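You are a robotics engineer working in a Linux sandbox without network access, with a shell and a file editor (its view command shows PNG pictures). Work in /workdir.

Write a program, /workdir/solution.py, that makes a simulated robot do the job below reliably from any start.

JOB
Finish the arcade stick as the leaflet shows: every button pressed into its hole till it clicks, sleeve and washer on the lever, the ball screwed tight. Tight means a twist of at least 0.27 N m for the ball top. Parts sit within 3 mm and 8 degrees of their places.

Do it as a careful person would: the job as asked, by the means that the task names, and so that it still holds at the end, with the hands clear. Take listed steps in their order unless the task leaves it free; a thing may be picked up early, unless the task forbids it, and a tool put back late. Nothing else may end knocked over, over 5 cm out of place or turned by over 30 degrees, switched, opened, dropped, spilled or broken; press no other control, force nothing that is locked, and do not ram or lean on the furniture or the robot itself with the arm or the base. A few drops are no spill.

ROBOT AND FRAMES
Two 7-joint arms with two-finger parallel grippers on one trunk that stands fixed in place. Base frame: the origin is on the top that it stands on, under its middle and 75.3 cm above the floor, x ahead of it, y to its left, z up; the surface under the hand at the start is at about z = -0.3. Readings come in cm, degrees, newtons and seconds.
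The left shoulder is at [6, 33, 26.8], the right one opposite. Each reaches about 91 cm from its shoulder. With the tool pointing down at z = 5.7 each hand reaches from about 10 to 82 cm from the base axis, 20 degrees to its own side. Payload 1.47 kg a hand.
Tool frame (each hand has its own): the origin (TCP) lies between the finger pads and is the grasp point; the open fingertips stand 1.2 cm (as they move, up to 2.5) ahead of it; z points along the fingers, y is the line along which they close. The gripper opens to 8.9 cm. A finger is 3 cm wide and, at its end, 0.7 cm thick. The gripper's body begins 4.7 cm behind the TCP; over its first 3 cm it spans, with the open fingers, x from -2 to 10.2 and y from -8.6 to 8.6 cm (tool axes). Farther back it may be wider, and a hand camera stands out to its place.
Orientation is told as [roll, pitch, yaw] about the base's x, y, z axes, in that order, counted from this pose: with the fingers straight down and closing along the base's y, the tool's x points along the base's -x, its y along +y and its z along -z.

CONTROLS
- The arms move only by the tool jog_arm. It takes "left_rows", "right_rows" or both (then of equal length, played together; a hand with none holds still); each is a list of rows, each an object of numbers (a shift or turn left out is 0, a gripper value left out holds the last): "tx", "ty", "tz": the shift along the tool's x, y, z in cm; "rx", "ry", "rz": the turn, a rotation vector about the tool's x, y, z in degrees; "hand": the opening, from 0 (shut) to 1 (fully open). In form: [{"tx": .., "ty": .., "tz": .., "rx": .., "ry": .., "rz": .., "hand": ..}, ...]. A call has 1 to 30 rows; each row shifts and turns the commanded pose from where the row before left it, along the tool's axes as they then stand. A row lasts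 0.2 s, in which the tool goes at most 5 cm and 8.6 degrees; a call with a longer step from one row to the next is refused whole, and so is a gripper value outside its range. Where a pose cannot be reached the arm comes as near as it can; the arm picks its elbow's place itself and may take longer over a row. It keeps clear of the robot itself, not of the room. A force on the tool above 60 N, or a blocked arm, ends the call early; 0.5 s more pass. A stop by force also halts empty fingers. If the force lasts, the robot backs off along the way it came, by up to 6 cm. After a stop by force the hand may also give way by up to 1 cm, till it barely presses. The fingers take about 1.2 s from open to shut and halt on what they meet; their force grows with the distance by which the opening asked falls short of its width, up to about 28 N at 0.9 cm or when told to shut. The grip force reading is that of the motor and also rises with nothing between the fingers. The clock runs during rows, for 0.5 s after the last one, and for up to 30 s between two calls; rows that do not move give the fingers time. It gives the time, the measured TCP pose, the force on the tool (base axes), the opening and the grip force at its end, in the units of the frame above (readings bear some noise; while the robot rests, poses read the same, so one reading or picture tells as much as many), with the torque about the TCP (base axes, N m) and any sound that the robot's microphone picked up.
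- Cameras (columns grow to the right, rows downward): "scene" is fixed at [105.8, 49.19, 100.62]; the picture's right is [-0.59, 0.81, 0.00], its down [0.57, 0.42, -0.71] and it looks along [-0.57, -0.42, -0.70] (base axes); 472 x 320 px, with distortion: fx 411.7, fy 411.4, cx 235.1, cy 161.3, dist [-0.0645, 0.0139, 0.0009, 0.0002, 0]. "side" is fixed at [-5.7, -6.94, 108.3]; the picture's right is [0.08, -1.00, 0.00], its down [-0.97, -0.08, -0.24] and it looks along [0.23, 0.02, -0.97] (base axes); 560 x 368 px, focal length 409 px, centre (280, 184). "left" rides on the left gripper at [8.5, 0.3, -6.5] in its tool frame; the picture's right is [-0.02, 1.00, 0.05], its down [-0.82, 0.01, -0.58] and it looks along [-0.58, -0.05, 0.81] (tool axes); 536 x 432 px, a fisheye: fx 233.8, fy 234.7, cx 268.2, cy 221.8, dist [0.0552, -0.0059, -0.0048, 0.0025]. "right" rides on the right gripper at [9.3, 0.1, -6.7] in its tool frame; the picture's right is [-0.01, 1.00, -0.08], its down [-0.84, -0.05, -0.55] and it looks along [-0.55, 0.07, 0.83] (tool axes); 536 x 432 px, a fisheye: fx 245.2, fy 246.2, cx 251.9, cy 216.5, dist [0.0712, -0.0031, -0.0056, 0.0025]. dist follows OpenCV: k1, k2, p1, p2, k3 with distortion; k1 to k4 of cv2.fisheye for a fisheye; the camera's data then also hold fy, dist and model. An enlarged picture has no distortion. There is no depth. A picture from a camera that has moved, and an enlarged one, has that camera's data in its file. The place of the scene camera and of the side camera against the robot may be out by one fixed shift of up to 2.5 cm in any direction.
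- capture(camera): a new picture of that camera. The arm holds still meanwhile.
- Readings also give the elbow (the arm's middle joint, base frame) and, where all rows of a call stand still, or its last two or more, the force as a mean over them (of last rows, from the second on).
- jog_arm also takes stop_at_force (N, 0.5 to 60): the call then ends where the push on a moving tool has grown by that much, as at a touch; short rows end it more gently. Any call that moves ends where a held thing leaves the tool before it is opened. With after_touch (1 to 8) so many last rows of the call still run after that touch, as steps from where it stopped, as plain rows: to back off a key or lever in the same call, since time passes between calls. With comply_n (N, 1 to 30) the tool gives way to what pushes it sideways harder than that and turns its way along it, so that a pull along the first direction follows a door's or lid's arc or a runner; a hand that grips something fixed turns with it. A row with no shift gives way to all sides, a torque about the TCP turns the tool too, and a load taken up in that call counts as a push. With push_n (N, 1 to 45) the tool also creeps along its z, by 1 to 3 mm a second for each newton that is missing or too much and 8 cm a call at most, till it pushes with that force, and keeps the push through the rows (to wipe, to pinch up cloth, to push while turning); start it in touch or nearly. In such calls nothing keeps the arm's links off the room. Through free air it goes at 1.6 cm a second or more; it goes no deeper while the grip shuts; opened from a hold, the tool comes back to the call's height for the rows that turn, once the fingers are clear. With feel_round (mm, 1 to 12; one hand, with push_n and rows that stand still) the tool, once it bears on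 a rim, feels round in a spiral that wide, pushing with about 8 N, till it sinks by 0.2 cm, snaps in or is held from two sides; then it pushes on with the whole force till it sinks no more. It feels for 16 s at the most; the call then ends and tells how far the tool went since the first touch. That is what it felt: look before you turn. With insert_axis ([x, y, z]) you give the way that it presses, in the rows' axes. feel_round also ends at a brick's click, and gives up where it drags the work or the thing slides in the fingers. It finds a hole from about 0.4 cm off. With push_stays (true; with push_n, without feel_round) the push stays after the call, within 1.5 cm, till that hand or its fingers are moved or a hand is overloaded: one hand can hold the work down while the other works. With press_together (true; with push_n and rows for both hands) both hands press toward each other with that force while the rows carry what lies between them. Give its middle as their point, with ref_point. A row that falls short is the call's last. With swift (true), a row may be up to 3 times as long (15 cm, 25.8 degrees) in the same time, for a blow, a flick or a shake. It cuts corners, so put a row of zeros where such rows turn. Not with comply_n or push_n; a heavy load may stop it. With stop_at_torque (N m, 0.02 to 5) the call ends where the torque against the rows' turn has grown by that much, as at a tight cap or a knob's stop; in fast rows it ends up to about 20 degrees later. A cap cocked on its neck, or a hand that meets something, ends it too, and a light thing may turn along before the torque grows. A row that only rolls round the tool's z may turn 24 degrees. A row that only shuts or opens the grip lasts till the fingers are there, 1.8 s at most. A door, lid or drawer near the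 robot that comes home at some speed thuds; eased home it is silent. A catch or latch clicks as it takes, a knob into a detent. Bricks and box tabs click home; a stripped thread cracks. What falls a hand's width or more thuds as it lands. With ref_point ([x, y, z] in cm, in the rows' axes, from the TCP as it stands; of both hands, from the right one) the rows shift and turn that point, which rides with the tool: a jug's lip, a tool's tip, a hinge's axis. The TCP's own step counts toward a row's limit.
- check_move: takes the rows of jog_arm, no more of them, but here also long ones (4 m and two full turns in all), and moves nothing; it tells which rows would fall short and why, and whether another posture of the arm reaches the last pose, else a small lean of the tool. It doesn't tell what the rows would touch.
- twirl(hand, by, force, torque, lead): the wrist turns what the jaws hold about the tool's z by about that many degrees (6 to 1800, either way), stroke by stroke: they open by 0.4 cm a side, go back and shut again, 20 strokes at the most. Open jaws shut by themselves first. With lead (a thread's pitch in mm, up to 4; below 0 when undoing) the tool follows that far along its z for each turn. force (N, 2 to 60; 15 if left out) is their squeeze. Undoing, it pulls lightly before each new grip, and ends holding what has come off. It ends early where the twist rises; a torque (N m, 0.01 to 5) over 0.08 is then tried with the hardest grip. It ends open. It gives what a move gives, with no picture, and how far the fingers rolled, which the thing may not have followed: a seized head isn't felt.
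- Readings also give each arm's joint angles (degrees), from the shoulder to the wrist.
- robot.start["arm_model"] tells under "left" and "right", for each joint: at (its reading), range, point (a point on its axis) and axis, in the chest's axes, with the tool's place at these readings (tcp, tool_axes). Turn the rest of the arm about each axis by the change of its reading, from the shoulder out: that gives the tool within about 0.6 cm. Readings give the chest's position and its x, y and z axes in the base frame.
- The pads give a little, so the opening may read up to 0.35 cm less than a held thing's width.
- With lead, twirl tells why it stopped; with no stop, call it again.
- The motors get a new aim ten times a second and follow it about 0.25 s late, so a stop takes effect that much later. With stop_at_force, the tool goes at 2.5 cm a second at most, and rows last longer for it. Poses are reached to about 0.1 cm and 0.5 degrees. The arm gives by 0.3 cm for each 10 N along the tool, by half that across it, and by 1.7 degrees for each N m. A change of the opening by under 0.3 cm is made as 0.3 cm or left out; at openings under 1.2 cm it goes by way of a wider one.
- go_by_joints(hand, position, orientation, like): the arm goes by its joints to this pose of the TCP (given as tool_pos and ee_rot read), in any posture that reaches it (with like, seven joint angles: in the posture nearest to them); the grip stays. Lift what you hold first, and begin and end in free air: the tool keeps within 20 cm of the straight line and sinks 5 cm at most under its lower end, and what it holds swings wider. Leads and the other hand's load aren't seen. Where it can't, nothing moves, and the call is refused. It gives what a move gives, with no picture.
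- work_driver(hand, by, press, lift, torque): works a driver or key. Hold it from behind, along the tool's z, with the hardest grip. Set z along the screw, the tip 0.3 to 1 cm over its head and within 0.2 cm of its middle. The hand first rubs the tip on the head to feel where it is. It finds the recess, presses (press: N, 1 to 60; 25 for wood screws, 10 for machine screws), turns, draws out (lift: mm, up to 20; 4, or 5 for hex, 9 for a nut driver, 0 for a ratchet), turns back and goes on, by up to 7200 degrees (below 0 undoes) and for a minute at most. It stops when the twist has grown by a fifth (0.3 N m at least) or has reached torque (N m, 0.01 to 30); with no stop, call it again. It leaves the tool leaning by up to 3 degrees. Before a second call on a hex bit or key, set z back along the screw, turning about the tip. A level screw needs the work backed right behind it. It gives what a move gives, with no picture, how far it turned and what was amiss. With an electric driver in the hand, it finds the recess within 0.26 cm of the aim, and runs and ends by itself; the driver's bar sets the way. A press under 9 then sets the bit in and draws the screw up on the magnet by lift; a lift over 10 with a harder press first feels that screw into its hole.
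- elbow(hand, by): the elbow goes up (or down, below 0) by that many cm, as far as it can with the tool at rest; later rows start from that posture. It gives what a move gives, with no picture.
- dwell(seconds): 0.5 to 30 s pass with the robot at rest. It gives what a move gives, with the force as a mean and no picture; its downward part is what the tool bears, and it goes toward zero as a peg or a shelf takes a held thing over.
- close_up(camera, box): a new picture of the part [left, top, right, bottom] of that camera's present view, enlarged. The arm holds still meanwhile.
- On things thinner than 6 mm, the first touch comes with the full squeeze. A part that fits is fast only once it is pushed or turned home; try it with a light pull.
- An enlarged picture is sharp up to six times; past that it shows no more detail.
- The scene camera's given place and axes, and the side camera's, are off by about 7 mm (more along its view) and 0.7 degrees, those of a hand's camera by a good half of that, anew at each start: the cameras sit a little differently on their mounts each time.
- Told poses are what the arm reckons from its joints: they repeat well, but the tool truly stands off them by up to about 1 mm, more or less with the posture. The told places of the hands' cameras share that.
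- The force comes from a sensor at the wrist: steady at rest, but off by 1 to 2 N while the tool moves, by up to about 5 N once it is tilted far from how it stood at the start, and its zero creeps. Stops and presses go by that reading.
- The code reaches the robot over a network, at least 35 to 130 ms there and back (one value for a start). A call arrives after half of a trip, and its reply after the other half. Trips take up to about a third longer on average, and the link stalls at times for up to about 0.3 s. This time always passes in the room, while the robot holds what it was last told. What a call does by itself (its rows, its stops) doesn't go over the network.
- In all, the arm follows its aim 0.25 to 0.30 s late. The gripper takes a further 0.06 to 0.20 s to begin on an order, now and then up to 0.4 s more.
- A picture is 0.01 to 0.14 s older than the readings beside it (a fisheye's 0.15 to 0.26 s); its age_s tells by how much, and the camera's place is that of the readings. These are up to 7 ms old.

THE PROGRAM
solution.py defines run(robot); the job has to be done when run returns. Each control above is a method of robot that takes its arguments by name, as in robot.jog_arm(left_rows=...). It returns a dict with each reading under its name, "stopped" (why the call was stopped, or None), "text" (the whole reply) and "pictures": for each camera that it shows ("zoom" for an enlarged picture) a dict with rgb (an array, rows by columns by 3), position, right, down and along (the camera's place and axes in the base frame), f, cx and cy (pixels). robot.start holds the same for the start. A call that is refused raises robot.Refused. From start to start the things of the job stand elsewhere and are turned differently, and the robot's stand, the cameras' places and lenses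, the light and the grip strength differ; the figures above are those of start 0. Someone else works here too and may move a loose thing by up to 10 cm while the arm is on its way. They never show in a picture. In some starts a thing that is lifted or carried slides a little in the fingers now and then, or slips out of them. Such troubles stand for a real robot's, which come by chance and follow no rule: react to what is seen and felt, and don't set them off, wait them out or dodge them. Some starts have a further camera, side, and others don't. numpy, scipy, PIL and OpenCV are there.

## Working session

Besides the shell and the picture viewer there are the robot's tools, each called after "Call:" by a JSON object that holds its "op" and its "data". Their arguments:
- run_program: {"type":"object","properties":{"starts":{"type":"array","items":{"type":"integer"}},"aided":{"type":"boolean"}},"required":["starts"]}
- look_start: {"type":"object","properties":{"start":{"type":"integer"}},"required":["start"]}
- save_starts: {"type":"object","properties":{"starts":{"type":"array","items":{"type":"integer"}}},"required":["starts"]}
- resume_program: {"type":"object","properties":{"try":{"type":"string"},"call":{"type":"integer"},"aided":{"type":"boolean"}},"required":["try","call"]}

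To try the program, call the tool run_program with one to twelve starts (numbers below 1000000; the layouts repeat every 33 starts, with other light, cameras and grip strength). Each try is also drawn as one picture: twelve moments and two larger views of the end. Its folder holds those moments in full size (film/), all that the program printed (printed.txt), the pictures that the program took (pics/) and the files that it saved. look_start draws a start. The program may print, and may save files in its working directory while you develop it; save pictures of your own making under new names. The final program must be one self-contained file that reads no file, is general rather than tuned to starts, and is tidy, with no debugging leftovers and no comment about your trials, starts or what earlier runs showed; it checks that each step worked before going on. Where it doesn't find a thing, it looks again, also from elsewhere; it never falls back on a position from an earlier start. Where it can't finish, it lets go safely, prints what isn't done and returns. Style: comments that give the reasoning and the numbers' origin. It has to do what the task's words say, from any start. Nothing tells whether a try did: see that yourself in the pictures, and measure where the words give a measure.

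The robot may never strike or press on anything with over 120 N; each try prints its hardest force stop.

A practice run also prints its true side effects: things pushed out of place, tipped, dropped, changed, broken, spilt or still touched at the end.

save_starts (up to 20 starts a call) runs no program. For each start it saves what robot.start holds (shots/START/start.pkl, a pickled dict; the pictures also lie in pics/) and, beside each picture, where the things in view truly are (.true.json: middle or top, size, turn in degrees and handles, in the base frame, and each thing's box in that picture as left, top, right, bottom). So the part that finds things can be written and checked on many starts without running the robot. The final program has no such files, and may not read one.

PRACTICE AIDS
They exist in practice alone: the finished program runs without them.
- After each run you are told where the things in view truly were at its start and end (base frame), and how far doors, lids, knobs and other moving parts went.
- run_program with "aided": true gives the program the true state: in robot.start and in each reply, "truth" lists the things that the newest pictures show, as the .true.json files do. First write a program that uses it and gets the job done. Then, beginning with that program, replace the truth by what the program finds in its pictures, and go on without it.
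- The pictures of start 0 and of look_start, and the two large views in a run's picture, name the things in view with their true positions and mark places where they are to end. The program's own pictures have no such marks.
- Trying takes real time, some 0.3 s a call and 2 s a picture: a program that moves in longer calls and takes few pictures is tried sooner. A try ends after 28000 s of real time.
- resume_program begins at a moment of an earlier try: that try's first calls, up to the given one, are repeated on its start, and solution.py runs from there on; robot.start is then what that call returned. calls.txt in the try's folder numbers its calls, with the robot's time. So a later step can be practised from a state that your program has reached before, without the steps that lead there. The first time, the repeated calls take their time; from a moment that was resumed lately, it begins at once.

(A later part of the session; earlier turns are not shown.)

```bash
cd /workdir/dev; cat src/g_parts.py src/h_room.py
```

```text
# ------------------------------------------------------------------------------------ the parts


class Shape:
    """A kind of part.  All are round: profile is (radius, height) from the foot to the top.

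    rings are edges within the silhouette: (radius, height, brighter side as for find_edges).
    waist is the height of its widest place, where the fingers take it.
    """

    def __init__(self, name, scale, profile, rings, waist):
        self.name, self.kind = name, name.split()[-1]
        self.two_way = len(profile) == 2  # a plain tube may go on with either end up
        self.radii, heights = np.transpose(profile) * scale
        self.radius, self.height = self.radii.max(), heights[-1]
        self.heights = heights - self.height / 2
        self.waist = waist * scale - self.height / 2
        self.rings = [(r * scale, h * scale - self.height / 2, side) for r, h, side in rings]

    def depth(self, axis):
        """How far the lowest point lies under the middle."""
        cos = axis[..., 2, None]
        return np.max(self.radii * np.sqrt(np.abs(1 - cos * cos)) - self.heights * cos, axis=-1)

    def contains(self, points):
        bound = np.interp(points[..., 2], self.heights, self.radii, left=0, right=0)
        return norm(points[..., :2]) < bound - 0.004

    @functools.lru_cache(maxsize=4096)
    def outline(self, slant, distance):
        """Points, tangents and brighter sides, seen from slant degrees off the axis towards x."""
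        def hoop(radius, height):
            return circle(height * 1.002 * UP, radius, int(np.pi * radius / spacing + 2) * 2)

        def unhidden(points, start):
            """Whether the lines of sight miss the part, from start in front of the points on."""
            lines = np.arange(start, 3.7, 0.05)[:, None, None] * unit(eye - points)
            return ~self.contains(points + lines).any(axis=0)

        eye, spacing = distance * turn([0, slant, 0]) @ UP, self.radius / 15 + 0.06
        profile = list(zip(self.radii, self.heights))
        lines = [hoop(*corner) for corner in profile]
        for (r0, h0), (r1, h1) in itertools.pairwise(profile):
            # Between two hoops, the silhouette is the line where the sight grazes the cone.
            cos = (r0 + (eye[2] - h0) * (r1 - r0) / (h1 - h0)) / max(eye[0], 1e-6)
            for sign in (1, -1) if abs(cos) < 1 else ():
                spoke = heading(sign * np.degrees(np.arccos(cos)))
                a, b = r0 * spoke + h0 * UP, r1 * spoke + h1 * UP
                points = np.linspace(a, b, 2 * round(norm(b - a) / spacing) + 1)[1::2]
                lines.append((points, np.broadcast_to(unit(b - a), points.shape)))
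        points, tangents = join(lines)
        tangents = tangents * np.sign(dot(np.cross(tangents, eye - points), points))[:, None]
        pieces = [(points, tangents, np.zeros(len(points)), unhidden(points, -3.625))]
        for radius, height, side in self.rings:
            if height * eye[2] > 0:  # it lies on the end that faces the eye
                points, tangents = hoop(radius, height)
                pieces.append((points, tangents * np.sign(height), np.full(len(points), side),
                               unhidden(points, 0.125)))
        points, tangents, brighter, shown = join(pieces)
        return points[shown], tangents[shown], brighter[shown]

    def outline_from(self, sight, axis):
        """The outline round the part's middle, as an eye that far off sees it."""
        slant = round(float(angle(sight, axis)))
        points, tangents, brighter = self.outline(slant, 1.5 ** round(np.log(norm(sight)) / np.log(1.5)))
        frame = axes_from(axis, np.cross(axis, sight) + 1e-9)
        return points @ frame.T, tangents @ frame.T, brighter


FLANGE_HEIGHT = 1.84  # from a button's foot to the underside of its flange
BALL_RADIUS, BALL_CENTRE = 1.665, 1.515  # the centre's height over the flat that has the thread
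# The tilt of a part on its side: a button rests on its flange and foot, the washer on some edge.
LYING = {'button': 84, 'sleeve': 90, 'washer': 20, 'ball': 57}


def kit_shapes(scale):
    def button(name, body, flange, cap):
        profile = [(body - 0.15, 0), (body, 0.15), (body, FLANGE_HEIGHT - 0.01),
                   (flange, FLANGE_HEIGHT), (flange, 1.98), (flange - 0.06, 2.05), (cap, 2.06),
                   (cap, 2.35), (cap - 0.18, 2.49), (cap / 2, 2.53), (0.1, 2.55)]
        return Shape(name, scale, profile, [(cap + 0.04, 2.065, 1), (body - 0.15, 0, 0)], 1.92)

    def tube(name, outer, inner, height, brighter):
        rings = [(inner, 0, brighter), (inner, height, brighter)]
        return Shape(name, scale, [(outer, 0), (outer, height)], rings, height / 2)

    globe = [(BALL_RADIUS * sin, BALL_CENTRE - BALL_RADIUS * cos)
             for cos, sin, _ in heading(np.linspace(24.5, 176, 15))]
    shapes = [button('small button', 1.10, 1.275, 0.89), button('large button', 1.38, 1.56, 1.17),
              tube('sleeve', 0.61, 0.455, 2.24, 1), tube('washer', 1.79, 0.65, 0.15, -1),
              Shape('ball', scale, globe, [], BALL_CENTRE)]
    return {shape.name: shape for shape in shapes}


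class Part:
    """A part's middle and the way that its top points."""

    def __init__(self, shape, middle, axis=UP, colour=None):
        self.shape, self.middle, self.axis, self.colour = shape, middle, axis, colour
        self.score = 0.0

    def out_of(self, position, axes):
        """The part in the outer frame, if it is posed in a frame that has this pose."""
        return Part(self.shape, position + axes @ self.middle, axes @ self.axis, self.colour)

    def into(self, position, axes):
        return self.out_of(-position @ axes, axes.T)

    def turned_to(self, axis):
        """The part with another axis, turned about its waist."""
        middle = self.middle + self.shape.waist * (self.axis - axis)
        return Part(self.shape, middle, axis, self.colour)

    @property
    def tilt(self):
        return angle(self.axis, UP)

    @property
    def foot(self):
        return self.middle - self.shape.height / 2 * self.axis

    @property
    def by_ends(self):
        """Of a hold: whether the fingers close along the part's axis."""
        return abs(self.axis[1]) > 0.9

    @property
    def width(self):
        """Of a hold: how far it keeps the fingers apart."""
        return self.shape.height if self.by_ends else 2 * self.shape.radius

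    def solids(self):
        """Drums round the lower four fifths and round the rest, which may be narrower."""
        shape = self.shape
        top = shape.radii[shape.heights > 0.31 * shape.height].max()
        return [Drum(self.middle - 0.095 * shape.height * self.axis, self.axis, shape.radius, 0.81 * shape.height),
                Drum(self.middle, self.axis, top, shape.height)]

    def seen_colour(self, views):
        spots = [self.middle + 0.6 * self.shape.outline_from(view.eye - self.middle, self.axis)[0] for view in views]
        return median_colour(views, spots)

    def find_thread(self, views):
        """Turns a ball's axis to its dark threaded hole, if that shows; True if so."""
        ways = directions(np.arange(0, 150, 3), 3)
        frames, centre = axes_along(ways), self.middle + self.shape.waist * self.axis
        # The hole is 0.2 of the flat's height in radius; one ring of samples lies in it, one round it.
        flat = norm(centre - self.foot)
        rings = [centre + flat * rotate(frames[:, None], circle(UP, r, 16)[0]) for r in (0.1, 0.33)]
        total = facing = 0
        for view in views:
            inside, outside = (view.colours(ring) for ring in rings)
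            # The ball is vivid and the fingers are not; they may hide a fifth of the outer ring.
            vivid = np.sort(np.ptp(outside, axis=-1))[:, 3]
            weight = angle(ways, view.eye - centre) < 62
            total += weight * np.maximum(1 - (inside.max(axis=-1).mean(axis=1) + 5) / (vivid + 5), 0)
            facing += weight
        darkness = total / (facing + 0.3)
        _log('thread', darkness.max(), ways[darkness.argmax()])  #dev
        if darkness.max() > 0.25:
            self.axis = -unit(np.maximum(darkness - 0.7 * darkness.max(), 0) @ ways)
            self.middle = centre - self.shape.waist * self.axis
        return darkness.max() > 0.25

    def fit(self, views, reaches, doubts=(0.5, 0.5, 0.5, 15, 15), axes=np.eye(3), floor=-np.inf):
        """Fits the pose to the views.  The score is the share of the outline that lies on edges.

        doubts tell how far it may be off along the three axes, and turned about their x and y.
        What lies under the height floor is hidden.
        """
        drift, sideways = np.zeros(5), axes_from(self.axis, axes[:, 1] + 1e-6)[:, :2]
        if self.shape.kind == 'ball':  # its outline hardly tells its axis
            doubts = [*doubts[:3], 0.01, 0.01]
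        for reach in reaches:
            equations = []
            for index, view in enumerate(views):
                spokes, tangents, brighter = self.shape.outline_from(view.eye - self.middle, self.axis)
                points = self.middle + spokes
                normals, offsets, weights = find_edges(view, points, tangents, reach, brighter)
                rows = np.hstack([normals @ axes, np.radians(np.cross(spokes, normals)) @ sideways])
                shown = view.shows(points) & (points[:, 2] > floor)
                equations.append((rows, offsets, weights * shown, shown, np.full(len(rows), index)))
            rows, offsets, weights, shown, source = join(equations)
            step = solve(rows, offsets, weights, reach / 3, doubts, drift)
            drift += step
            self.middle = self.middle + axes @ step[:3]
            self.axis = turn(sideways @ step[3:]) @ self.axis
        # Each view's place is off by up to a mm or two, so each may shift the outline a little.
        shares = []
        for own in (source == index for index in range(len(views))):
            left = (offsets - rows @ step)[own]
            left -= rows[own, :3] @ solve(rows[own, :3], left, weights[own], 0.05, [0.05] * 3)
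            shares.append(np.sum(weights[own] / (1 + (left / 0.04) ** 4)) / max(shown[own].sum(), 20))
        self.score = np.mean(np.sort(shares)[len(shares) // 4:])  # a quarter may be hidden
        return self.score


class Seat:
    """Where one part belongs.

    Heights are those of the part's foot over the panel: at mouth it meets the seat, at home it
    ends, and at any of releases, best first, it is in far enough to be let go.  It then drops to
    within play of home.
    """
    HEIGHTS = {'button': (0, -FLANGE_HEIGHT, (-0.7, -0.5), 1.4),
               'sleeve': (LEVER_HEIGHT, 0, (0.3, 1.2, 2.2), 0.35),
               'washer': (LEVER_HEIGHT, 0, (1.0, 1.7), 0.35),
               'ball': (LEVER_HEIGHT, 2.27, (2.7,), 0.7)}

    def __init__(self, name, case, shape, place, colour=None):
        self.name, self.case, self.shape, self.place, self.colour = name, case, shape, place, colour
        self.mouth, self.home, self.releases, self.play = self.HEIGHTS[shape.kind]

    def pose(self, height):
        return Part(self.shape, self.case.at(self.place + height * UP) + self.shape.height / 2 * UP)

    def takes(self, hold):
        """Whether the part can be fitted in this hold.  The ball has to turn about the tool's z."""
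        lean = 180 - hold.tilt
        if self.shape.kind == 'ball':
            return lean < 5 and abs(hold.middle[0]) < 0.25
        return lean < 33 or self.shape.kind != 'button'


def edge_field(view, plane):
    """The edges on a plane: the direction, doubled so that sides don't matter, and 0 to 1 for size."""
    slope = gradient(view.colours(plane) @ OPPONENT.astype(np.float32))
    pixels = min(norm(plane[0, 1] - plane[0, 0]) * view.detail(plane.mean(axis=(0, 1))), 2)
    doubled = np.sum(slope * slope, axis=-1)
    return doubled / (np.abs(doubled) + (1.6 * view.grain * pixels) ** 2) * view.shows(plane)


def round_spots(views, middle, half, heights):
    """Places that have edges all round them in every view, best first, and their scores.

    Coloured parts score over 100, white ones 80, the sleeve 20 to 60.
    """
    step = 0.15
    offsets = grid(0, np.eye(3), (2.1, 2.1), step) @ (1, 1j, 0)
    places = np.array([grid(np.append(middle[:2], z), np.eye(3), half, 2 * step) for z in heights])
    total, seen = np.zeros(places.shape[:3] + (2,)), np.zeros(places.shape[:3] + (1,))
    level = np.mean(heights)
    for view in views:
        row, column = np.nonzero(view.shows(places[len(heights) // 2, ::4, ::4]))
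        if len(row) < 9:
            continue
        window = np.s_[:, 4 * row.min():4 * row.max() + 2, 4 * column.min():4 * column.max() + 2]
        low, high = places[window][0, 0, 0, :2], places[window][0, -1, -1, :2]
        plane = grid(np.append((low + high) / 2, level), np.eye(3), (high - low) / 2 + 2.5, step)
        field, answers = edge_field(view, plane), []
        for inner, outer in ((0.4, 1.2), (1.1, 1.9)):
            # Round a part the edges face its middle.  A straight edge does so in part, but unlike
            # them it has a mean direction, which is taken off.
            ring = ((np.abs(offsets) > inner) & (np.abs(offsets) < outer)) / (np.abs(offsets) + step)
            facing = fftconvolve(field, ring * np.exp(-2j * np.angle(offsets)), 'same').real
            answers.append(facing - 0.5 * np.abs(fftconvolve(field, ring, 'same')))
        rays = places[window] - view.eye
        onto = view.eye + rays * (level - view.eye[2]) / rays[..., 2:]
        shown = view.shows(places[window])[..., None]
        total[window] += shown * sample(np.dstack(answers), (onto - plane[0, 0])[..., :2] / step)
        seen[window] += shown
    score = np.max(total / (seen + 0.5), axis=-1)
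    best = score.max(axis=0)
    row, column = np.nonzero((best == ndimage.maximum_filter(best, 7)) & (best > 10))
    order = np.argsort(-best[row, column])
    return places[score.argmax(axis=0)[row, column], row, column][order], best[row, column][order]


def directions(tilts, apart):
    """Unit vectors at these tilts from the vertical, about so many degrees apart."""
    rings = [(tilt, max(round(360 * np.sin(tilt) / apart), 1)) for tilt in np.radians(tilts)]
    return np.vstack([circle(np.cos(tilt) * UP, np.sin(tilt), count)[0] for tilt, count in rings])


class Spot:
    """The edges round one place in several views, to try poses of parts against."""
    STEP, HALF = 0.08, 56  # in cm and in pixels: room for the largest part at the farthest shift

    def __init__(self, views, place, roundness=0):
        self.views, self.place, self.roundness = views, place, roundness
        self.frames = [axes_along(place - view.eye) for view in views]
        planes = [grid(place, frame, [self.STEP * self.HALF] * 2, self.STEP) for frame in self.frames]
        self.fields = [blur(edge_field(*pair), 1.2).astype(np.complex64).ravel() for pair in zip(views, planes)]

    def guesses(self, parts, shifts, count):
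        """The best of these parts, each moved by the shift that suits it best."""
        shifts = np.reshape(shifts, (-1, 3))
        scores, stride = np.zeros((len(parts), len(shifts))), (1, 2 * self.HALF + 1)
        for view, frame, field in zip(self.views, self.frames, self.fields):
            moves = np.round(shifts @ frame[:, :2] / self.STEP + self.HALF).astype(int) @ stride
            for score, part in zip(scores, parts):
                spokes, tangents, _ = part.shape.outline_from(view.eye - self.place, part.axis)
                seen = (part.middle + spokes - view.eye) @ frame
                pixels = seen[:, :2] / seen[:, 2:] * norm(view.eye - self.place) / self.STEP
                wanted = -np.exp(-2j * np.angle(tangents @ frame @ (1, 1j, 0))).astype(np.complex64)
                found = field.take(moves[:, None] + np.round(pixels).astype(int) @ stride, mode='clip')
                score += (found @ wanted).real / len(pixels)
        return [parts[i].out_of(shifts[scores[i].argmax()], np.eye(3))
                for i in np.argsort(-scores.max(axis=1))[:count]]
# ------------------------------------------------------------------------------------ free space

HEADROOM = 29  # the leaflet, 27 high, is the tallest thing on the bench


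class Box:
    def __init__(self, middle, axes, half):
        self.middle, self.axes, self.half = np.array(middle), axes, np.array(half)

    def distance(self, points):
        over = np.abs((points - self.middle) @ self.axes) - self.half
        return norm(np.maximum(over, 0)) + np.minimum(over.max(axis=-1), 0)


class Drum:
    def __init__(self, middle, axis, radius, height):
        self.middle, self.axis, self.half = np.array(middle), axis, np.array([radius, height / 2])

    def distance(self, points):
        offset = points - self.middle
        along = offset @ self.axis
        out = np.sqrt(np.maximum(np.einsum('...i,...i', offset, offset) - along * along, 0))
        a, b = out - self.half[0], np.abs(along) - self.half[1]
        return np.hypot(np.maximum(a, 0), np.maximum(b, 0)) + np.minimum(np.maximum(a, b), 0)


class Room:
    """What stands in the arms' way, and ways round it."""

    def __init__(self, arms):
        self.arms = arms
        self.table = 0.0
        # The robot's own stand: a pole between the arms and a plate under each.
        self.fixtures = [Drum((-3, 0, 50), UP, 3.5, 100), Drum((2, 0, 4), UP, 7, 10)]
        self.fixtures += [Box(arm.shoulder * (1, 1, 0) - UP, np.eye(3), (8.3, 8.3, 1)) for arm in arms]
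        self.things = []   # whatever has solids(): the mat, the case, the leaflet and the parts
        self.clutter = None  # points on everything else, once the bench has been seen
        self.random = np.random.default_rng(0)

    def add_clutter(self, points):
        """Takes whatever the points lie on to be solid right down to the table."""
        columns = np.vstack([points - drop * UP for drop in np.arange(0, HEADROOM, 1.5)])
        known = [] if self.clutter is None else [self.clutter.data]
        self.clutter = cKDTree(np.vstack([columns[columns[:, 2] > self.table], *known]))

    def clear(self, solids):
        """Forgets the points on these solids, which matching spreads up to 1.5 cm round them."""
        points = self.clutter.data
        away = np.min([solid.distance(points) for solid in solids], axis=0)
        self.clutter = cKDTree(points[away > 1.7])

    def add(self, thing):
        self.clear(thing.solids())
        self.things.append(thing)

    def distance(self, points, skip=(), floor=True):
        """How far the points are from the nearest thing; exact up to 10 cm."""
        nearest = points[..., 2] - self.table if floor else np.full(points.shape[:-1], 10.0)
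        low, high = points.reshape(-1, 3).min(axis=0), points.reshape(-1, 3).max(axis=0)
        solids = [s for thing in self.things if thing not in skip for s in thing.solids()]
        for solid in self.fixtures + solids:
            if norm(solid.middle - np.clip(solid.middle, low, high)) < norm(solid.half) + 10:
                nearest = np.minimum(nearest, solid.distance(points))
        if self.clutter is not None:
            nearest = np.minimum(nearest, self.clutter.query(points, distance_upper_bound=10)[0])
        return nearest

    def gaps(self, arm, joints, hand, skip=()):
        """For each posture: the gap of each ball of the hand, and the least gap of the arm.

        Things in skip are left out, and an arm in it counts as parked.
        """
        position, axes = arm.forward(joints)
        links = arm.arm_balls(joints)
        middles = np.concatenate([position[:, None] + rotate(axes[:, None], hand[:, :3]), links], 1)
        radii, count = np.append(hand[:, 3], ARM_BALLS[:, 4]), len(hand)
        gaps = np.full(middles.shape[:2], 10.0)
        for some in (slice(count), slice(count + ROOT.start, None)):
            gaps[:, some] = self.distance(middles[:, some], skip) - radii[some]
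        gaps[:, count:][:, ROOT] *= 3  # it moves a third as far as the elbow, and needs less margin
        if self.clutter is None:
            gaps[:, :count] = np.minimum(gaps, middles[..., 2] - radii - HEADROOM)[:, :count]
        # The robot stops short of itself, so 1.5 cm more is kept from its own parts.
        link = np.append(np.full(count, 7), ARM_BALLS[:, 0])
        others = [(link >= 3, ball[:3], ball[3]) for other in self.arms if other is not arm
                  for ball in other.balls(other in skip) if ball[3] > 1.35]
        own = [(link >= max(ball[0] + 3, 5), links[:, i, None], ball[4])
               for i, ball in enumerate(ARM_BALLS) if ball[0] <= 4]
        for some, middle, radius in others + own:
            apart = norm(middles[:, some] - middle) - radii[some] - radius - 1.5
            gaps[:, some] = np.minimum(gaps[:, some], apart)
        # The robot picks the elbow's place itself, so the arm's links are given 1 cm of doubt.
        return gaps[:, :count], gaps[:, count:].min(axis=1) - 1

    def gap(self, arm, joints):
        """The least gap of the arm, the hand and its load in each posture of a way."""
        hand = arm.hand_balls(arm.opening)
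        if arm.hold:
            shape = arm.hold.shape
            hand = np.vstack([hand, [*arm.hold.middle, np.hypot(shape.radii, shape.heights).max()]])
        of_hand, of_arm = self.gaps(arm, joints, hand)
        # Someone may have moved a part, so the table counts as 2.5 cm higher everywhere.
        position, axes = arm.forward(joints)
        over = position[:, 2:] + axes[:, 2] @ hand[:, :3].T - hand[:, 3] - self.table - 2.5
        return np.minimum(np.minimum(of_hand, over).min(axis=1), of_arm)

    def free_shoulders(self, leaflet, doubt):
        """Lets each joint 1 turn as far as it can without the housing meeting the leaflet."""
        firsts = np.arange(-120, 121, 2.0)
        for arm in self.arms:
            balls = arm.arm_balls(firsts[:, None] * np.eye(7)[0])[:, HOUSING]
            gaps = leaflet.solids()[0].distance(balls) - ARM_BALLS[HOUSING, 4] - doubt
            # Where it can't get past, it stays 1 cm away, on the side where it is.
            barred = firsts[(gaps < 1) & (gaps.min() < 0)]
            arm.sweep = firsts[[0, -1]]
            if len(barred) and arm.joints[0] > barred.min():
                arm.sweep[0] = barred.max()
            elif len(barred):
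                arm.sweep[1] = barred.min()
            # On a far reach the upper arm sinks onto a near leaflet, unless the housing turns back.
            arm.swivels = [0, 28] if gaps.min() < 5 else [0]
            _log('sweep', arm.name, arm.joints[0], arm.sweep, gaps.min(), firsts[gaps.argmin()])  #dev

    def waypoints(self, arm, start, goal):
        """Postures to go by: over both ends and between them, and some scattered round those."""
        position, axes = arm.forward(np.linspace(start, goal, 5))
        rises = np.array([3, 7, 13, 21, 31])[:, None, None] * UP
        position = (position + rises).reshape(-1, 3)
        axes = np.tile(axes, (len(rises), 1, 1))
        level = axes_from(-UP, axes[..., 1])
        scatter = self.random.normal(0, (8, 8, 2), (2,) + position.shape)
        joints, slack = arm.inverse(np.vstack([position, *(position + scatter)]),
                                    np.vstack([axes, axes, level]))
        joints = joints[slack > 8]
        return joints[self.gap(arm, joints) > 1] if len(joints) else joints

    def route(self, arm, goal):
        """The postures to pass, each straight in the joints from the last, or None."""
        start = arm.joints
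        ends = np.array([start, goal])
        end_places, end_gaps = arm.forward(ends)[0], self.gap(arm, ends)

        def free(a, b):
            joints = np.linspace(a, b, int(np.max(np.abs(b - a) / (2, 2, 3, 2, 4, 4, 7))) + 2)
            # 2 cm is kept from everything, except that the ends may lie in tighter spots.
            away = norm(arm.forward(joints)[0][:, None] - end_places)
            wanted = np.minimum((end_gaps - 0.2 + 0.15 * away).min(axis=1), 2)
            return np.all(self.gap(arm, joints) >= wanted)

        if free(start, goal):
            return [goal]
        nodes = np.vstack([ends, self.waypoints(arm, start, goal)])
        cost = np.abs((nodes[:, None] - nodes) * (1, 1, 1, 1, 1, 1, 0.5)).max(axis=2) + 15
        if arm.hold:  # what is carried low has no far way to fall
            height = arm.forward(nodes)[0][:, 2] - self.table
            cost *= np.maximum(height[:, None] + height, 1)
        cost[0, 1] = cost[1, 0] = 0
        checked = set()
        while True:  # take the cheapest path, strike out its first blocked leg, and try again
            towards = dijkstra(cost, indices=1, return_predecessors=True)[1]
            if towards[0] < 0:
                return None
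            path = [0]
            while path[-1] != 1:
                a, b = path[-1], towards[path[-1]]
                if (a, b) not in checked and not free(nodes[a], nodes[b]):
                    cost[a, b] = cost[b, a] = 0
                    break
                checked.add((a, b))
                path.append(b)
            else:
                return list(nodes[path[1:]])

    def travel(self, arm, goal):
        """Takes the arm to a posture, by its joints unless that is near."""
        route = self.route(arm, goal) or self.route(arm, goal)  # its waypoints are drawn anew
        if route is None:
            raise Trouble(f'no free way for the {arm.name} arm')
        for posture in route:
            if posture is not route[-1] or np.abs(posture - arm.joints).max() > 12:
                arm.swing(posture)
        arm.glide(*arm.forward(goal))

    def make_way(self, arm=None):
        """Parks the arms, all but the given one."""
        for other in self.arms:
            if other is not arm and norm(other.position - other.forward(other.parked)[0]) > 2:
                self.travel(other, other.parked)
```

```bash
cd /workdir/dev; cat src/i_survey.py; cat hooks.py; cat ed.py
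```

```text
# ------------------------------------------------------------------------------------ looking

KIT = {'small button': 4, 'large button': 8, 'sleeve': 1, 'washer': 1, 'ball': 1}
# Where each hand's camera stands to see its half of the bench.  Places count from the case, away
# from the robot and to the hand's side: (eye, what it looks at, heading of the picture's width).
# Calibration needs the differing headings and leans.
STATIONS = [((-16, 6), (-6, 2), 0), ((-12, 22), (-3, 12), 90), ((0, 31), (0, 21), 270),
            ((20, 25), (17, 23), 180), ((21, 7), (10, 3), 180)]
# From close by, rightly posed outlines score 0.65 to 0.95 and wrong ones under 0.45.  From far off
# the two ranges meet, so a part that scores under SURE_FIT there gets a closer look.
GOOD_FIT, SURE_FIT = 0.5, 0.62


class Bench:
    """What is known of the bench, and the looking that finds it out."""

    def __init__(self, robot):
        readings = dict(robot.start, clicks=0)
        self.robot = robot
        self.arms = [Arm(robot, name, readings) for name in ('left', 'right')]
        self.room, self.case = Room(self.arms), Case()
        self.mat = self.leaflet = self.shapes = self.colours = None

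    @property
    def parts(self):
        return [thing for thing in self.room.things if isinstance(thing, Part)]

    @property
    def missing(self):
        """The shapes of which some part is neither in its seat nor known to lie somewhere."""
        known = [part.shape.name for part in self.parts + self.case.fitted]
        return [self.shapes[name] for name, count in KIT.items() if known.count(name) < count]

    def look(self, arm, place=None, radius=None):
        """A picture from where the hand is: whole, or enlarged round a place."""
        picture = None
        if place is not None:
            camera = Camera(arm)
            rim = circle(0, radius, 12)[0]
            pixels = camera.project(place + np.vstack([rim, 2.5 * unit(rim) @ camera.rows]))
            low, high = np.clip([pixels.min(axis=0), pixels.max(axis=0)], 0, camera.size).astype(int)
            if min(high - low) > 12:
                box = [*low.tolist(), *high.tolist()]
                picture = self.robot.close_up(camera=arm.name, box=box)['pictures']['zoom']
        if picture is None:
            picture = self.robot.capture(camera=arm.name)['pictures'][arm.name]
        return View(arm, picture, np.vstack([each.balls() for each in self.arms]))

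    def stand(self, arm, *view):
        """Points the arm's camera, with the other arm out of the way."""
        self.room.make_way(arm)
        return self.point_camera(arm, *view)

    def point_camera(self, arm, eye, target, width=None, shift=np.zeros(3)):
        """Brings the camera to eye, or as near as it can, looking at target; False if it can't.

        The picture's width gets the given heading, and there is room for a shift from there.
        """
        out, headings = across(eye - arm.shoulder, UP), np.arange(0, 360, 15.0)
        for give in range(0, 26, 5):
            place = eye + unit(out) * (np.clip(norm(out), 22 + give, 76 - give) - norm(out))
            place[2] = max(eye[2], min(eye[2] + give, 47))
            axes = axes_from(target - place, heading(headings)) @ axes_from(arm.gaze, heading(90)).T
            position, free = place - axes @ arm.eye, True
            # During a shift, the robot lets the elbow swivel by some 12 degrees.
            for end, swivel in ((position + shift, -12), (position + shift, 12), (position, 0)):
                joints, slack = arm.inverse(end, axes, swivel * shift.any())
                free = free & (slack > 12) & (self.room.gap(arm, joints) > 2)
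            if width is None:
                effort = np.abs(joints - arm.joints).max(axis=1)
            else:
                effort = angle(heading(headings), heading(width))
            if free.any():
                self.room.travel(arm, joints[free][effort[free].argmin()])
                return True
        return False

    def tiles(self, arm, middles):
        """Enlarged pictures of those patches of the table that the camera sees steeply."""
        camera = Camera(arm)
        mask = camera.open_pixels(arm.balls())
        return [self.look(arm, middle, 13.5) for middle in middles
                if angle(camera.eye - middle, UP) < 39 and sample(mask, camera.project(middle)) > 0]

    def nearest_arm(self, place):
        return min(self.arms, key=lambda arm: abs(norm(across(place - arm.shoulder, UP)) - 40))

    def find_case(self, first=()):
        """Looks down from high up, from one place after another, till the case shows."""
        for x, y in (*first, (45, 0), (45, 25), (45, -25), (65, 0), (25, 0), (25, 55), (25, -55)):
            below = np.array([x, y, 0.0])
            arm = self.nearest_arm(below)
            if self.stand(arm, below + 55 * UP, below):
                view = self.look(arm)
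                if self.case.search([view], view.eye, (50, 50)):
                    return arm
        raise Trouble('the case is not in sight')

    def glance(self):
        """Looks for the leaflet from where the hands get with their shoulders still."""
        for play, x, ahead in ((0, 40, -20), (0, 25, 25), (20, 45, -10), (40, 45, 10)):
            eye, pairs = np.array([x, 0, 58.0]), []
            for arm in self.arms:
                arm.sweep = arm.sweep + (-play, play)
            for arm in sorted(self.arms, key=lambda arm: abs(arm.joints[0] - 45)):
                shifts = 6 * np.array([heading(-45.0 * arm.side), heading(45.0 * arm.side)])
                if not pairs and self.stand(arm, eye, eye + (ahead, 0, -48), 90, shifts[0]):
                    views, first = [self.look(arm)], arm.position
                    for shift in shifts:
                        arm.glide(first + shift)
                        views.append(self.look(arm))
                    pairs = list(itertools.combinations(views, 2))
            with contextlib.suppress(Trouble):
                return Leaflet(standing_points(pairs, 0), 0, self.room.random)
        raise Trouble('the leaflet is not in sight')

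    def tour(self, twist):
        """Takes both cameras round the stations; returns stereo pairs and enlarged views."""
        middle = self.case.middle * (1, 1, 0)
        outward = angle_about(UP, heading(0), middle) + twist
        frame = turn(outward * UP)[:, :2]
        middles = [middle + frame @ (a, b) for a in (-20, 0, 20) for b in (-33, -11, 11, 33)]
        pairs, views = [], []
        for arm in self.arms:
            for count, (eye, target, width) in enumerate(STATIONS):
                eye, target = (middle + frame @ np.multiply(p, (1, arm.side)) for p in (eye, target))
                shift = 8 * heading(outward + 45 + 90 * count)
                if self.stand(arm, eye - shift / 2 + 48 * UP, target, outward + width, shift):
                    first = self.look(arm)
                    if first.shows(self.case.at(HOLES)).mean() > 0.7:
                        views.append(self.look(arm, self.case.middle, 14.5))
                    arm.glide(arm.position + shift)
                    pairs.append((first, self.look(arm)))
                    views += self.tiles(arm, middles)
        return pairs, views

    def get_ready(self):
        """Lifts and opens the hands, and finds out how far the shoulders may turn."""
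        for arm in self.arms:
            arm.glide(np.append(arm.position[:2], max(arm.position[2], HEADROOM + 11)))
            if arm.opening < FULL_OPENING - 1:
                arm.set_opening(FULL_OPENING)
        leaflet = self.glance()
        self.room.free_shoulders(leaflet, 2.5)  # a glance may be that far off
        leaflet.half += 1
        self.room.things = [leaflet]

    def survey(self, twist):
        """Finds the case, the mat, the leaflet and the parts, and calibrates the cameras."""
        self.find_case()
        pairs, views = self.tour(twist)
        self.understand(pairs, views)
        self.comb(views, twist)

    def understand(self, pairs, views):
        room, case = self.room, self.case
        of_case = [view for view in views if view.shows(case.at(HOLES)).mean() > 0.5]
        if len({view.arm for view in of_case}) < 2:
            raise Trouble('the case did not show to both cameras')
        score = case.fit(of_case, (1.2, 1, 0.6, 0.3, 0.15, 0.1), (2, 2, 1, 5, 0.05), self.arms)
        _log('calibrated', len(of_case), score, case.middle, case.scale, *[a.lens_fix for a in self.arms])  #dev
        if score < GOOD_FIT:
            raise Trouble('the views of the case do not agree')
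        wide = [view for pair in pairs for view in pair]
        for view in wide + views:
            view.correct(view.arm.lens_fix)
        room.table = case.foot - MAT_THICKNESS * case.scale
        cloud = standing_points(pairs, room.table)
        self.mat, self.leaflet = Mat(wide + views, case), Leaflet(cloud, room.table, room.random)
        self.colours = self.leaflet.read_colours(views)
        self.shapes, self.far_views = kit_shapes(case.scale), of_case
        room.free_shoulders(self.leaflet, 0)
        room.things, room.clutter = [], None
        room.add_clutter(cloud[room.distance(cloud) > 1.7])
        for thing in (self.mat, case, self.leaflet):
            room.add(thing)
        self.collect(views, case.middle, 52, SURE_FIT)

    def views_of(self, views, place):
        """Up to eight of the sharpest views that have a free sight of the place."""
        def in_sight(view):
            line = place + np.arange(2, 30)[:, None] * unit(view.eye - place)
            return all(thing.solids()[0].distance(line).min() > 0.3 for thing in (self.case, self.leaflet))

        views = [view for view in views if view.shows(circle(place, 1.5, 8)[0]).mean() > 0.7 and in_sight(view)]
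        return sorted(views, key=lambda view: -view.detail(place))[:8]

    def levels(self, place):
        """The heights that something at this place may rest on."""
        on_case, on_mat = self.case.inset(place), self.mat.inset(place)
        return ([self.case.middle[2]] * bool(on_case > -1) + [self.room.table] * bool(on_mat < 1 > on_case)
                + [self.case.foot] * bool(on_mat > -1.5 and on_case < 1))

    def settle(self, part):
        """Puts a part that is nearly upright, or nearly on a level, exactly so."""
        if part.shape.two_way and part.tilt > 90:
            part.axis = -part.axis
        if part.tilt < 7:
            part.axis = UP
        lowest = part.middle[2] - part.shape.depth(part.axis)
        over = min((lowest - level for level in self.levels(part.middle)), key=abs)
        # An upright button has nothing else to stand on; other parts may lean, or sit on pegs.
        if over < (0.8 if part.shape.kind == 'button' and part.tilt < 7 else 0.35):
            part.middle = part.middle - over * UP

    def best_pose(self, spot, shape, effort):
        """The best-fitting pose of a shape at a spot: upright, at effort 1 lying, at 2 any."""
        levels = self.levels(spot.place)
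        if shape.kind == 'washer' or effort == 2:  # the washer comes on a peg; others may lean on things
            levels = [*levels, *(max(levels) + np.array([0.55, 1.15]))]
        if effort == 0 or shape.kind == 'ball':
            axes = directions([0], 10)
        elif effort == 1:
            axes = directions([LYING[shape.kind]], 10)
        else:
            axes = directions(np.arange(0, 91 if shape.two_way else 181, 15), 15)
        parts = [Part(shape, spot.place + shape.depth(axis) * UP, axis) for axis in axes]
        # A sleeve on its side isn't round, so its spot may lie beside it.
        half = 1.8 if effort and shape.kind == 'sleeve' else 1
        shifts = [grid((level - spot.place[2]) * UP, np.eye(3), (half, half), 0.2) for level in levels]
        guesses = spot.guesses(parts, shifts, 1 + 2 * effort)
        return max(guesses, key=lambda part: part.fit(spot.views, (0.3, 0.2, 0.15)))

    def is_taken(self, place, margin):
        """Whether a known part lies within the margin of that place, as seen from above."""
        return any(norm(across(place - part.middle, UP)) < part.shape.radius + margin
                   for part in self.parts + self.case.fitted)

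    def find_spots(self, views, middle, half):
        """The round things in a square that are no known part, clearest first."""
        found, rises = [], np.array([0.6, 1.3, 2.0, 2.8])
        for level, on_case in ((self.room.table, False), (self.case.middle[2] - 0.5, True)):
            centre, size = (self.case.middle, 15) if on_case and half > 15 else (middle, half)
            places, scores = round_spots(views, centre, (size, size), level + rises)
            found += [(score, place) for place, score in zip(places, scores)
                      if (self.case.inset(place) > 0) == on_case and not self.is_taken(place, 0.5)
                      and self.leaflet.solids()[0].distance(place) > 0.2]
        found = [(self.views_of(views, place), place, score)
                 for score, place in sorted(found, key=lambda spot: -spot[0])[:110]]
        return [Spot(*spot) for spot in found if len(spot[0]) > 1]

    def find_parts(self, spots, sure):
        """Adds the missing parts that are surely at some spots; gives the other fits, best first."""
        doubtful = []
        for effort in range(3):
            fits, free = [], [spot for spot in spots if not self.is_taken(spot.place, 0.5)]
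            for rank, spot in enumerate(free[:(100, 100, 25)[effort]]):
                # Only the sleeve is faint enough to be among the weak spots.
                rivals = [self.best_pose(spot, shape, effort) for shape in self.missing
                          if shape.kind == 'sleeve' or rank < (50, 30, 20)[effort]]
                scores = sorted([0] + [part.score for part in rivals])
                fits += [(part, spot, part.score - scores[-2]) for part in rivals if part.score > 0.38]
            for part, spot, lead in sorted(fits, key=lambda fit: -fit[0].score):
                if part.shape not in self.missing or self.is_taken(part.middle, 0.3):
                    continue
                part.colour = part.seen_colour(spot.views)
                if self.is_hole(part, spot.views):
                    continue
                if part.score < sure or lead < 0.05:
                    doubtful.append(part)
                    _log('   not', effort, part.shape.name, part.middle, part.tilt, part.score)  #dev
                    continue
                if part.shape.kind == 'ball':
                    part.find_thread(spot.views)
                self.settle(part)
                self.room.add(part)
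                _log('found', effort, part.shape.name, part.middle, part.tilt, part.score, round(lead, 2), part.colour.round())  #dev
        return sorted(doubtful, key=lambda part: -part.score)

    def is_hole(self, part, views):
        """A hole in the panel has a part's outline, but only the washer is as dark and grey."""
        if self.case.inset(part.middle) < -0.5 or part.shape.kind == 'washer':
            return False
        ring = circle(np.append(part.middle[:2], self.case.middle[2]), part.shape.radius + 0.25, 24)
        panel, colour = median_colour(views, [ring[0]] * len(views)), part.seen_colour(views)
        # Against the panel, holes are up to 0.7 as bright and 0.04 off its grey.  Green buttons in
        # shadow are 0.9 as bright but 0.13 off, and white ones at least 1.6 as bright.
        return (colour.max() < 1.2 * panel.max()
                and norm(across(colour, unit(panel))) < 0.08 * norm(panel))

    def collect(self, views, middle, half, sure):
        """Finds the missing parts in a square, with a closer look at up to six doubtful ones."""
        spots, visited = self.find_spots(views, middle, half), []
        doubtful = self.find_parts(spots, sure)
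        # The other small round things on the mat are its pegs, 1.3 cm high.
        pegs = [np.append(spot.place[:2], self.case.foot + 1.3) for spot in spots
                if spot.roundness > 20 and not self.is_taken(spot.place, 1.3)
                and self.mat.inset(spot.place) > 1.5 and self.case.inset(spot.place) < -1.5]
        self.room.add_clutter(np.reshape(pegs, (-1, 3)))
        for guess in doubtful:
            new = all(norm(guess.middle - place) > 3 for place in visited) and len(visited) < 6
            if new and guess.shape in self.missing and not self.is_taken(guess.middle, 0.3):
                visited.append(guess.middle)
                _log('CLOSER', guess.shape.name, guess.middle, guess.score)  #dev
                near = [self.look(arm, guess.middle, 5) for arm in self.go_round(guess.middle, 23, 0)]
                self.find_parts(self.find_spots(near, guess.middle, 3), GOOD_FIT + 0.05)

    def go_round(self, place, height, twist):
        """Brings a camera to three sides of a place, that high over it; yields its arm at each."""
        arm = self.nearest_arm(place)
        for way in heading(twist + np.array([0, 120, 240])):
            if self.stand(arm, place + 12 * way + height * UP, place):
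                yield arm

    def comb(self, views, twist):
        """While parts are missing, searches up to six patches that these views show poorly."""
        middle = np.append(self.mat.middle[:2], self.room.table + 1.5)
        places = grid(middle, self.mat.axes, self.mat.half + 16, 4).reshape(-1, 3)
        places = places[np.minimum(-self.case.inset(places), self.leaflet.distance(places)) > 1]
        if self.missing:
            places = places[[len(self.views_of(views, place)) < 3 for place in places]]
        for _ in range(6):
            if not (self.missing and len(places)):
                break
            # The kit is laid out on the mat, so the farther off it, the less likely a place is.
            together = norm(places[:, None] - places) < 12
            best = np.argmax(together @ np.exp(np.minimum(self.mat.inset(places), 0) / 6))
            middle, places = places[best], places[~together[best]]
            _log('COMB', middle, [shape.name for shape in self.missing])  #dev
            near = [self.look(arm, middle, 13.5) for arm in self.go_round(middle, 35, twist)]
            self.collect(near, middle, 15, SURE_FIT)

    def search(self, lost):
        """Looks for a part that isn't where it was thought: close by, then farther out."""
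        near = np.append(lost.middle[:2], self.room.table)
        for half, twist in ((15, 0), (32, 60)):
            middles = [near] if half < 20 else grid(near, np.eye(3), (20, 20), 20).reshape(-1, 3)
            views = [self.tiles(arm, middles) for arm in self.go_round(near, 20 + half, twist)]
            self.collect(sum(views, []), near, half, SURE_FIT)
            if lost.shape not in self.missing:
                break

    def take_stock(self, twist):
        """Finds the case and all loose parts afresh, and is stricter about them than before."""
        self.find_case()
        views = self.tour(twist)[1]
        self.case.fit([view for view in views if view.shows(self.case.at(HOLES)).mean() > 0.5],
                      (1, 0.6, 0.3, 0.15), (2, 2, 0.05, 5, 1e-6))
        self.room.things = [self.mat, self.case, self.leaflet]
        self.collect(views, self.case.middle, 52, SURE_FIT + 0.05)
        self.comb(views, twist)

    def recalibrate(self, views, panel):
        """Refines the cameras' mounts by near views of the case and its panel's felt height."""
        rise = panel - self.case.middle[2]
        for thing in self.room.things:
            thing.middle = thing.middle + rise * UP
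        self.room.table += rise
        score = self.case.fit(self.far_views + views, (0.6, 0.3, 0.15, 0.1), (1, 1, 1e-4, 2, 0.02), self.arms)
        _log('recalibrated', rise, score, self.case.middle, 100 * self.case.scale, *[a.lens_fix for a in self.arms])  #dev


# ---- dev hooks
import pickle as _pk, time as _tm, traceback as _tb
_run = run
_LOG = open('log.txt', 'w')
def _log(*a):
    print('[%d]' % len(_Rec.calls), *[np.round(np.float64(x), 2).tolist() if isinstance(x, (np.ndarray, float, np.floating)) else x for x in a], file=_LOG, flush=True)
def _true(part, axes=np.eye(3)):
    T = [t for t in (_Rec.truth or []) if part.shape.name.split()[0] in t['name']]
    if not T: return ''
    t = min(T, key=lambda t: norm(part.middle - t['centre']))
    return 'ERR %s tilt %.0f/%d' % (np.round((part.middle - t['centre']) @ axes, 2).tolist(), part.tilt, t['tilt'])
def _dump(job):
    b = job.bench
    _pk.dump(dict(case=(b.case.middle, b.case.axes, b.case.scale), mat=b.mat.__dict__, leaf=b.leaflet.__dict__, col=b.colours, table=b.room.table, cl=b.room.clutter.data,
                  parts=[(p.shape.name, p.middle, p.axis, p.colour) for p in b.parts], filled=[s.name for s in b.case.filled], sweep=[a.sweep for a in b.arms], fix=[a.lens_fix for a in b.arms],
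                  readings={k: v for k, v in b.arms[0].readings.items() if k.startswith(('left_', 'right_'))}), open('state%d.pkl' % len(_Rec.calls), 'wb'))
class _Rec:
    calls = []; truth = {}
    def __init__(s, robot):
        s._r = robot; s.start = robot.start; s.Refused = robot.Refused; s._f = open('rec.pkl', 'wb')
        _pk.dump({k: v for k, v in robot.start.items() if k != 'pictures'}, s._f); _Rec.truth = robot.start.get('truth')
    def __getattr__(s, name):
        def call(**k):
            t = _tm.time(); where = [f.name for f in _tb.extract_stack()[-9:-1]]
            try: r = getattr(s._r, name)(**k)
            except s.Refused as e:
                _Rec.calls.append(name); _pk.dump((name, k, str(e), 0, where), s._f); _log('REFUSED', name, str(e)[:150]); raise
            _Rec.calls.append(name)
            if len(_Rec.calls) > 1500: raise RuntimeError('too many calls')
            d = dict(r); d['pictures'] = {c: dict(p, rgb=cv2.imencode('.png', p['rgb'], [cv2.IMWRITE_PNG_COMPRESSION, 1])[1]) for c, p in r.get('pictures', {}).items()}
            _pk.dump((name, k, d, _tm.time() - t, where), s._f); s._f.flush()
            if r.get('truth'): _Rec.truth = r['truth']
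            extra = [l for l in r['text'].split('\n') if name not in ('capture', 'close_up') and not l.startswith(('left_', 'right_', 'chest', 'time_s', 'stopped', 'left joints', 'right joints', 'fingers', 'strokes', 'hardest', 'stops so far', 'the left tool went', 'the right tool went')) and l != 'heard: snap']
            if extra or (r.get('stopped') and 'as was asked' not in r['stopped'] and 'it sank' not in r['stopped']): _log('  <', name, r.get('time_s'), (r.get('stopped') or '')[:120], extra)
            return r
        return call
def run(robot):
    t = _tm.time(); c = _tm.process_time()
    try: _run(_Rec(robot))
    except Exception: _log(_tb.format_exc()); print('CRASH', _tb.format_exc()[-300:])
    _log('real', _tm.time() - t, 'cpu', _tm.process_time() - c)
def sub(f,a,b,n=1):
    f='/workdir/dev/src/'+[x for x in __import__('os').listdir('/workdir/dev/src') if x.startswith(f+'_')][0] if len(f)==1 else f
    s=open(f).read(); assert s.count(a)>=1,(f,a); assert n==0 or s.count(a)==1,('many',f,a); open(f,'w').write(s.replace(a,b))
def cut(f,a,b,new):
    """replace from a up to (not including) b; b=None: to the end"""
    f='/workdir/dev/src/'+[x for x in __import__('os').listdir('/workdir/dev/src') if x.startswith(f+'_')][0] if len(f)==1 else f
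    s=open(f).read(); assert s.count(a)==1,(s.count(a),f,a); i=s.index(a); j=len(s) if b is None else s.index(b,i+1); open(f,'w').write(s[:i]+new+s[j:])
```

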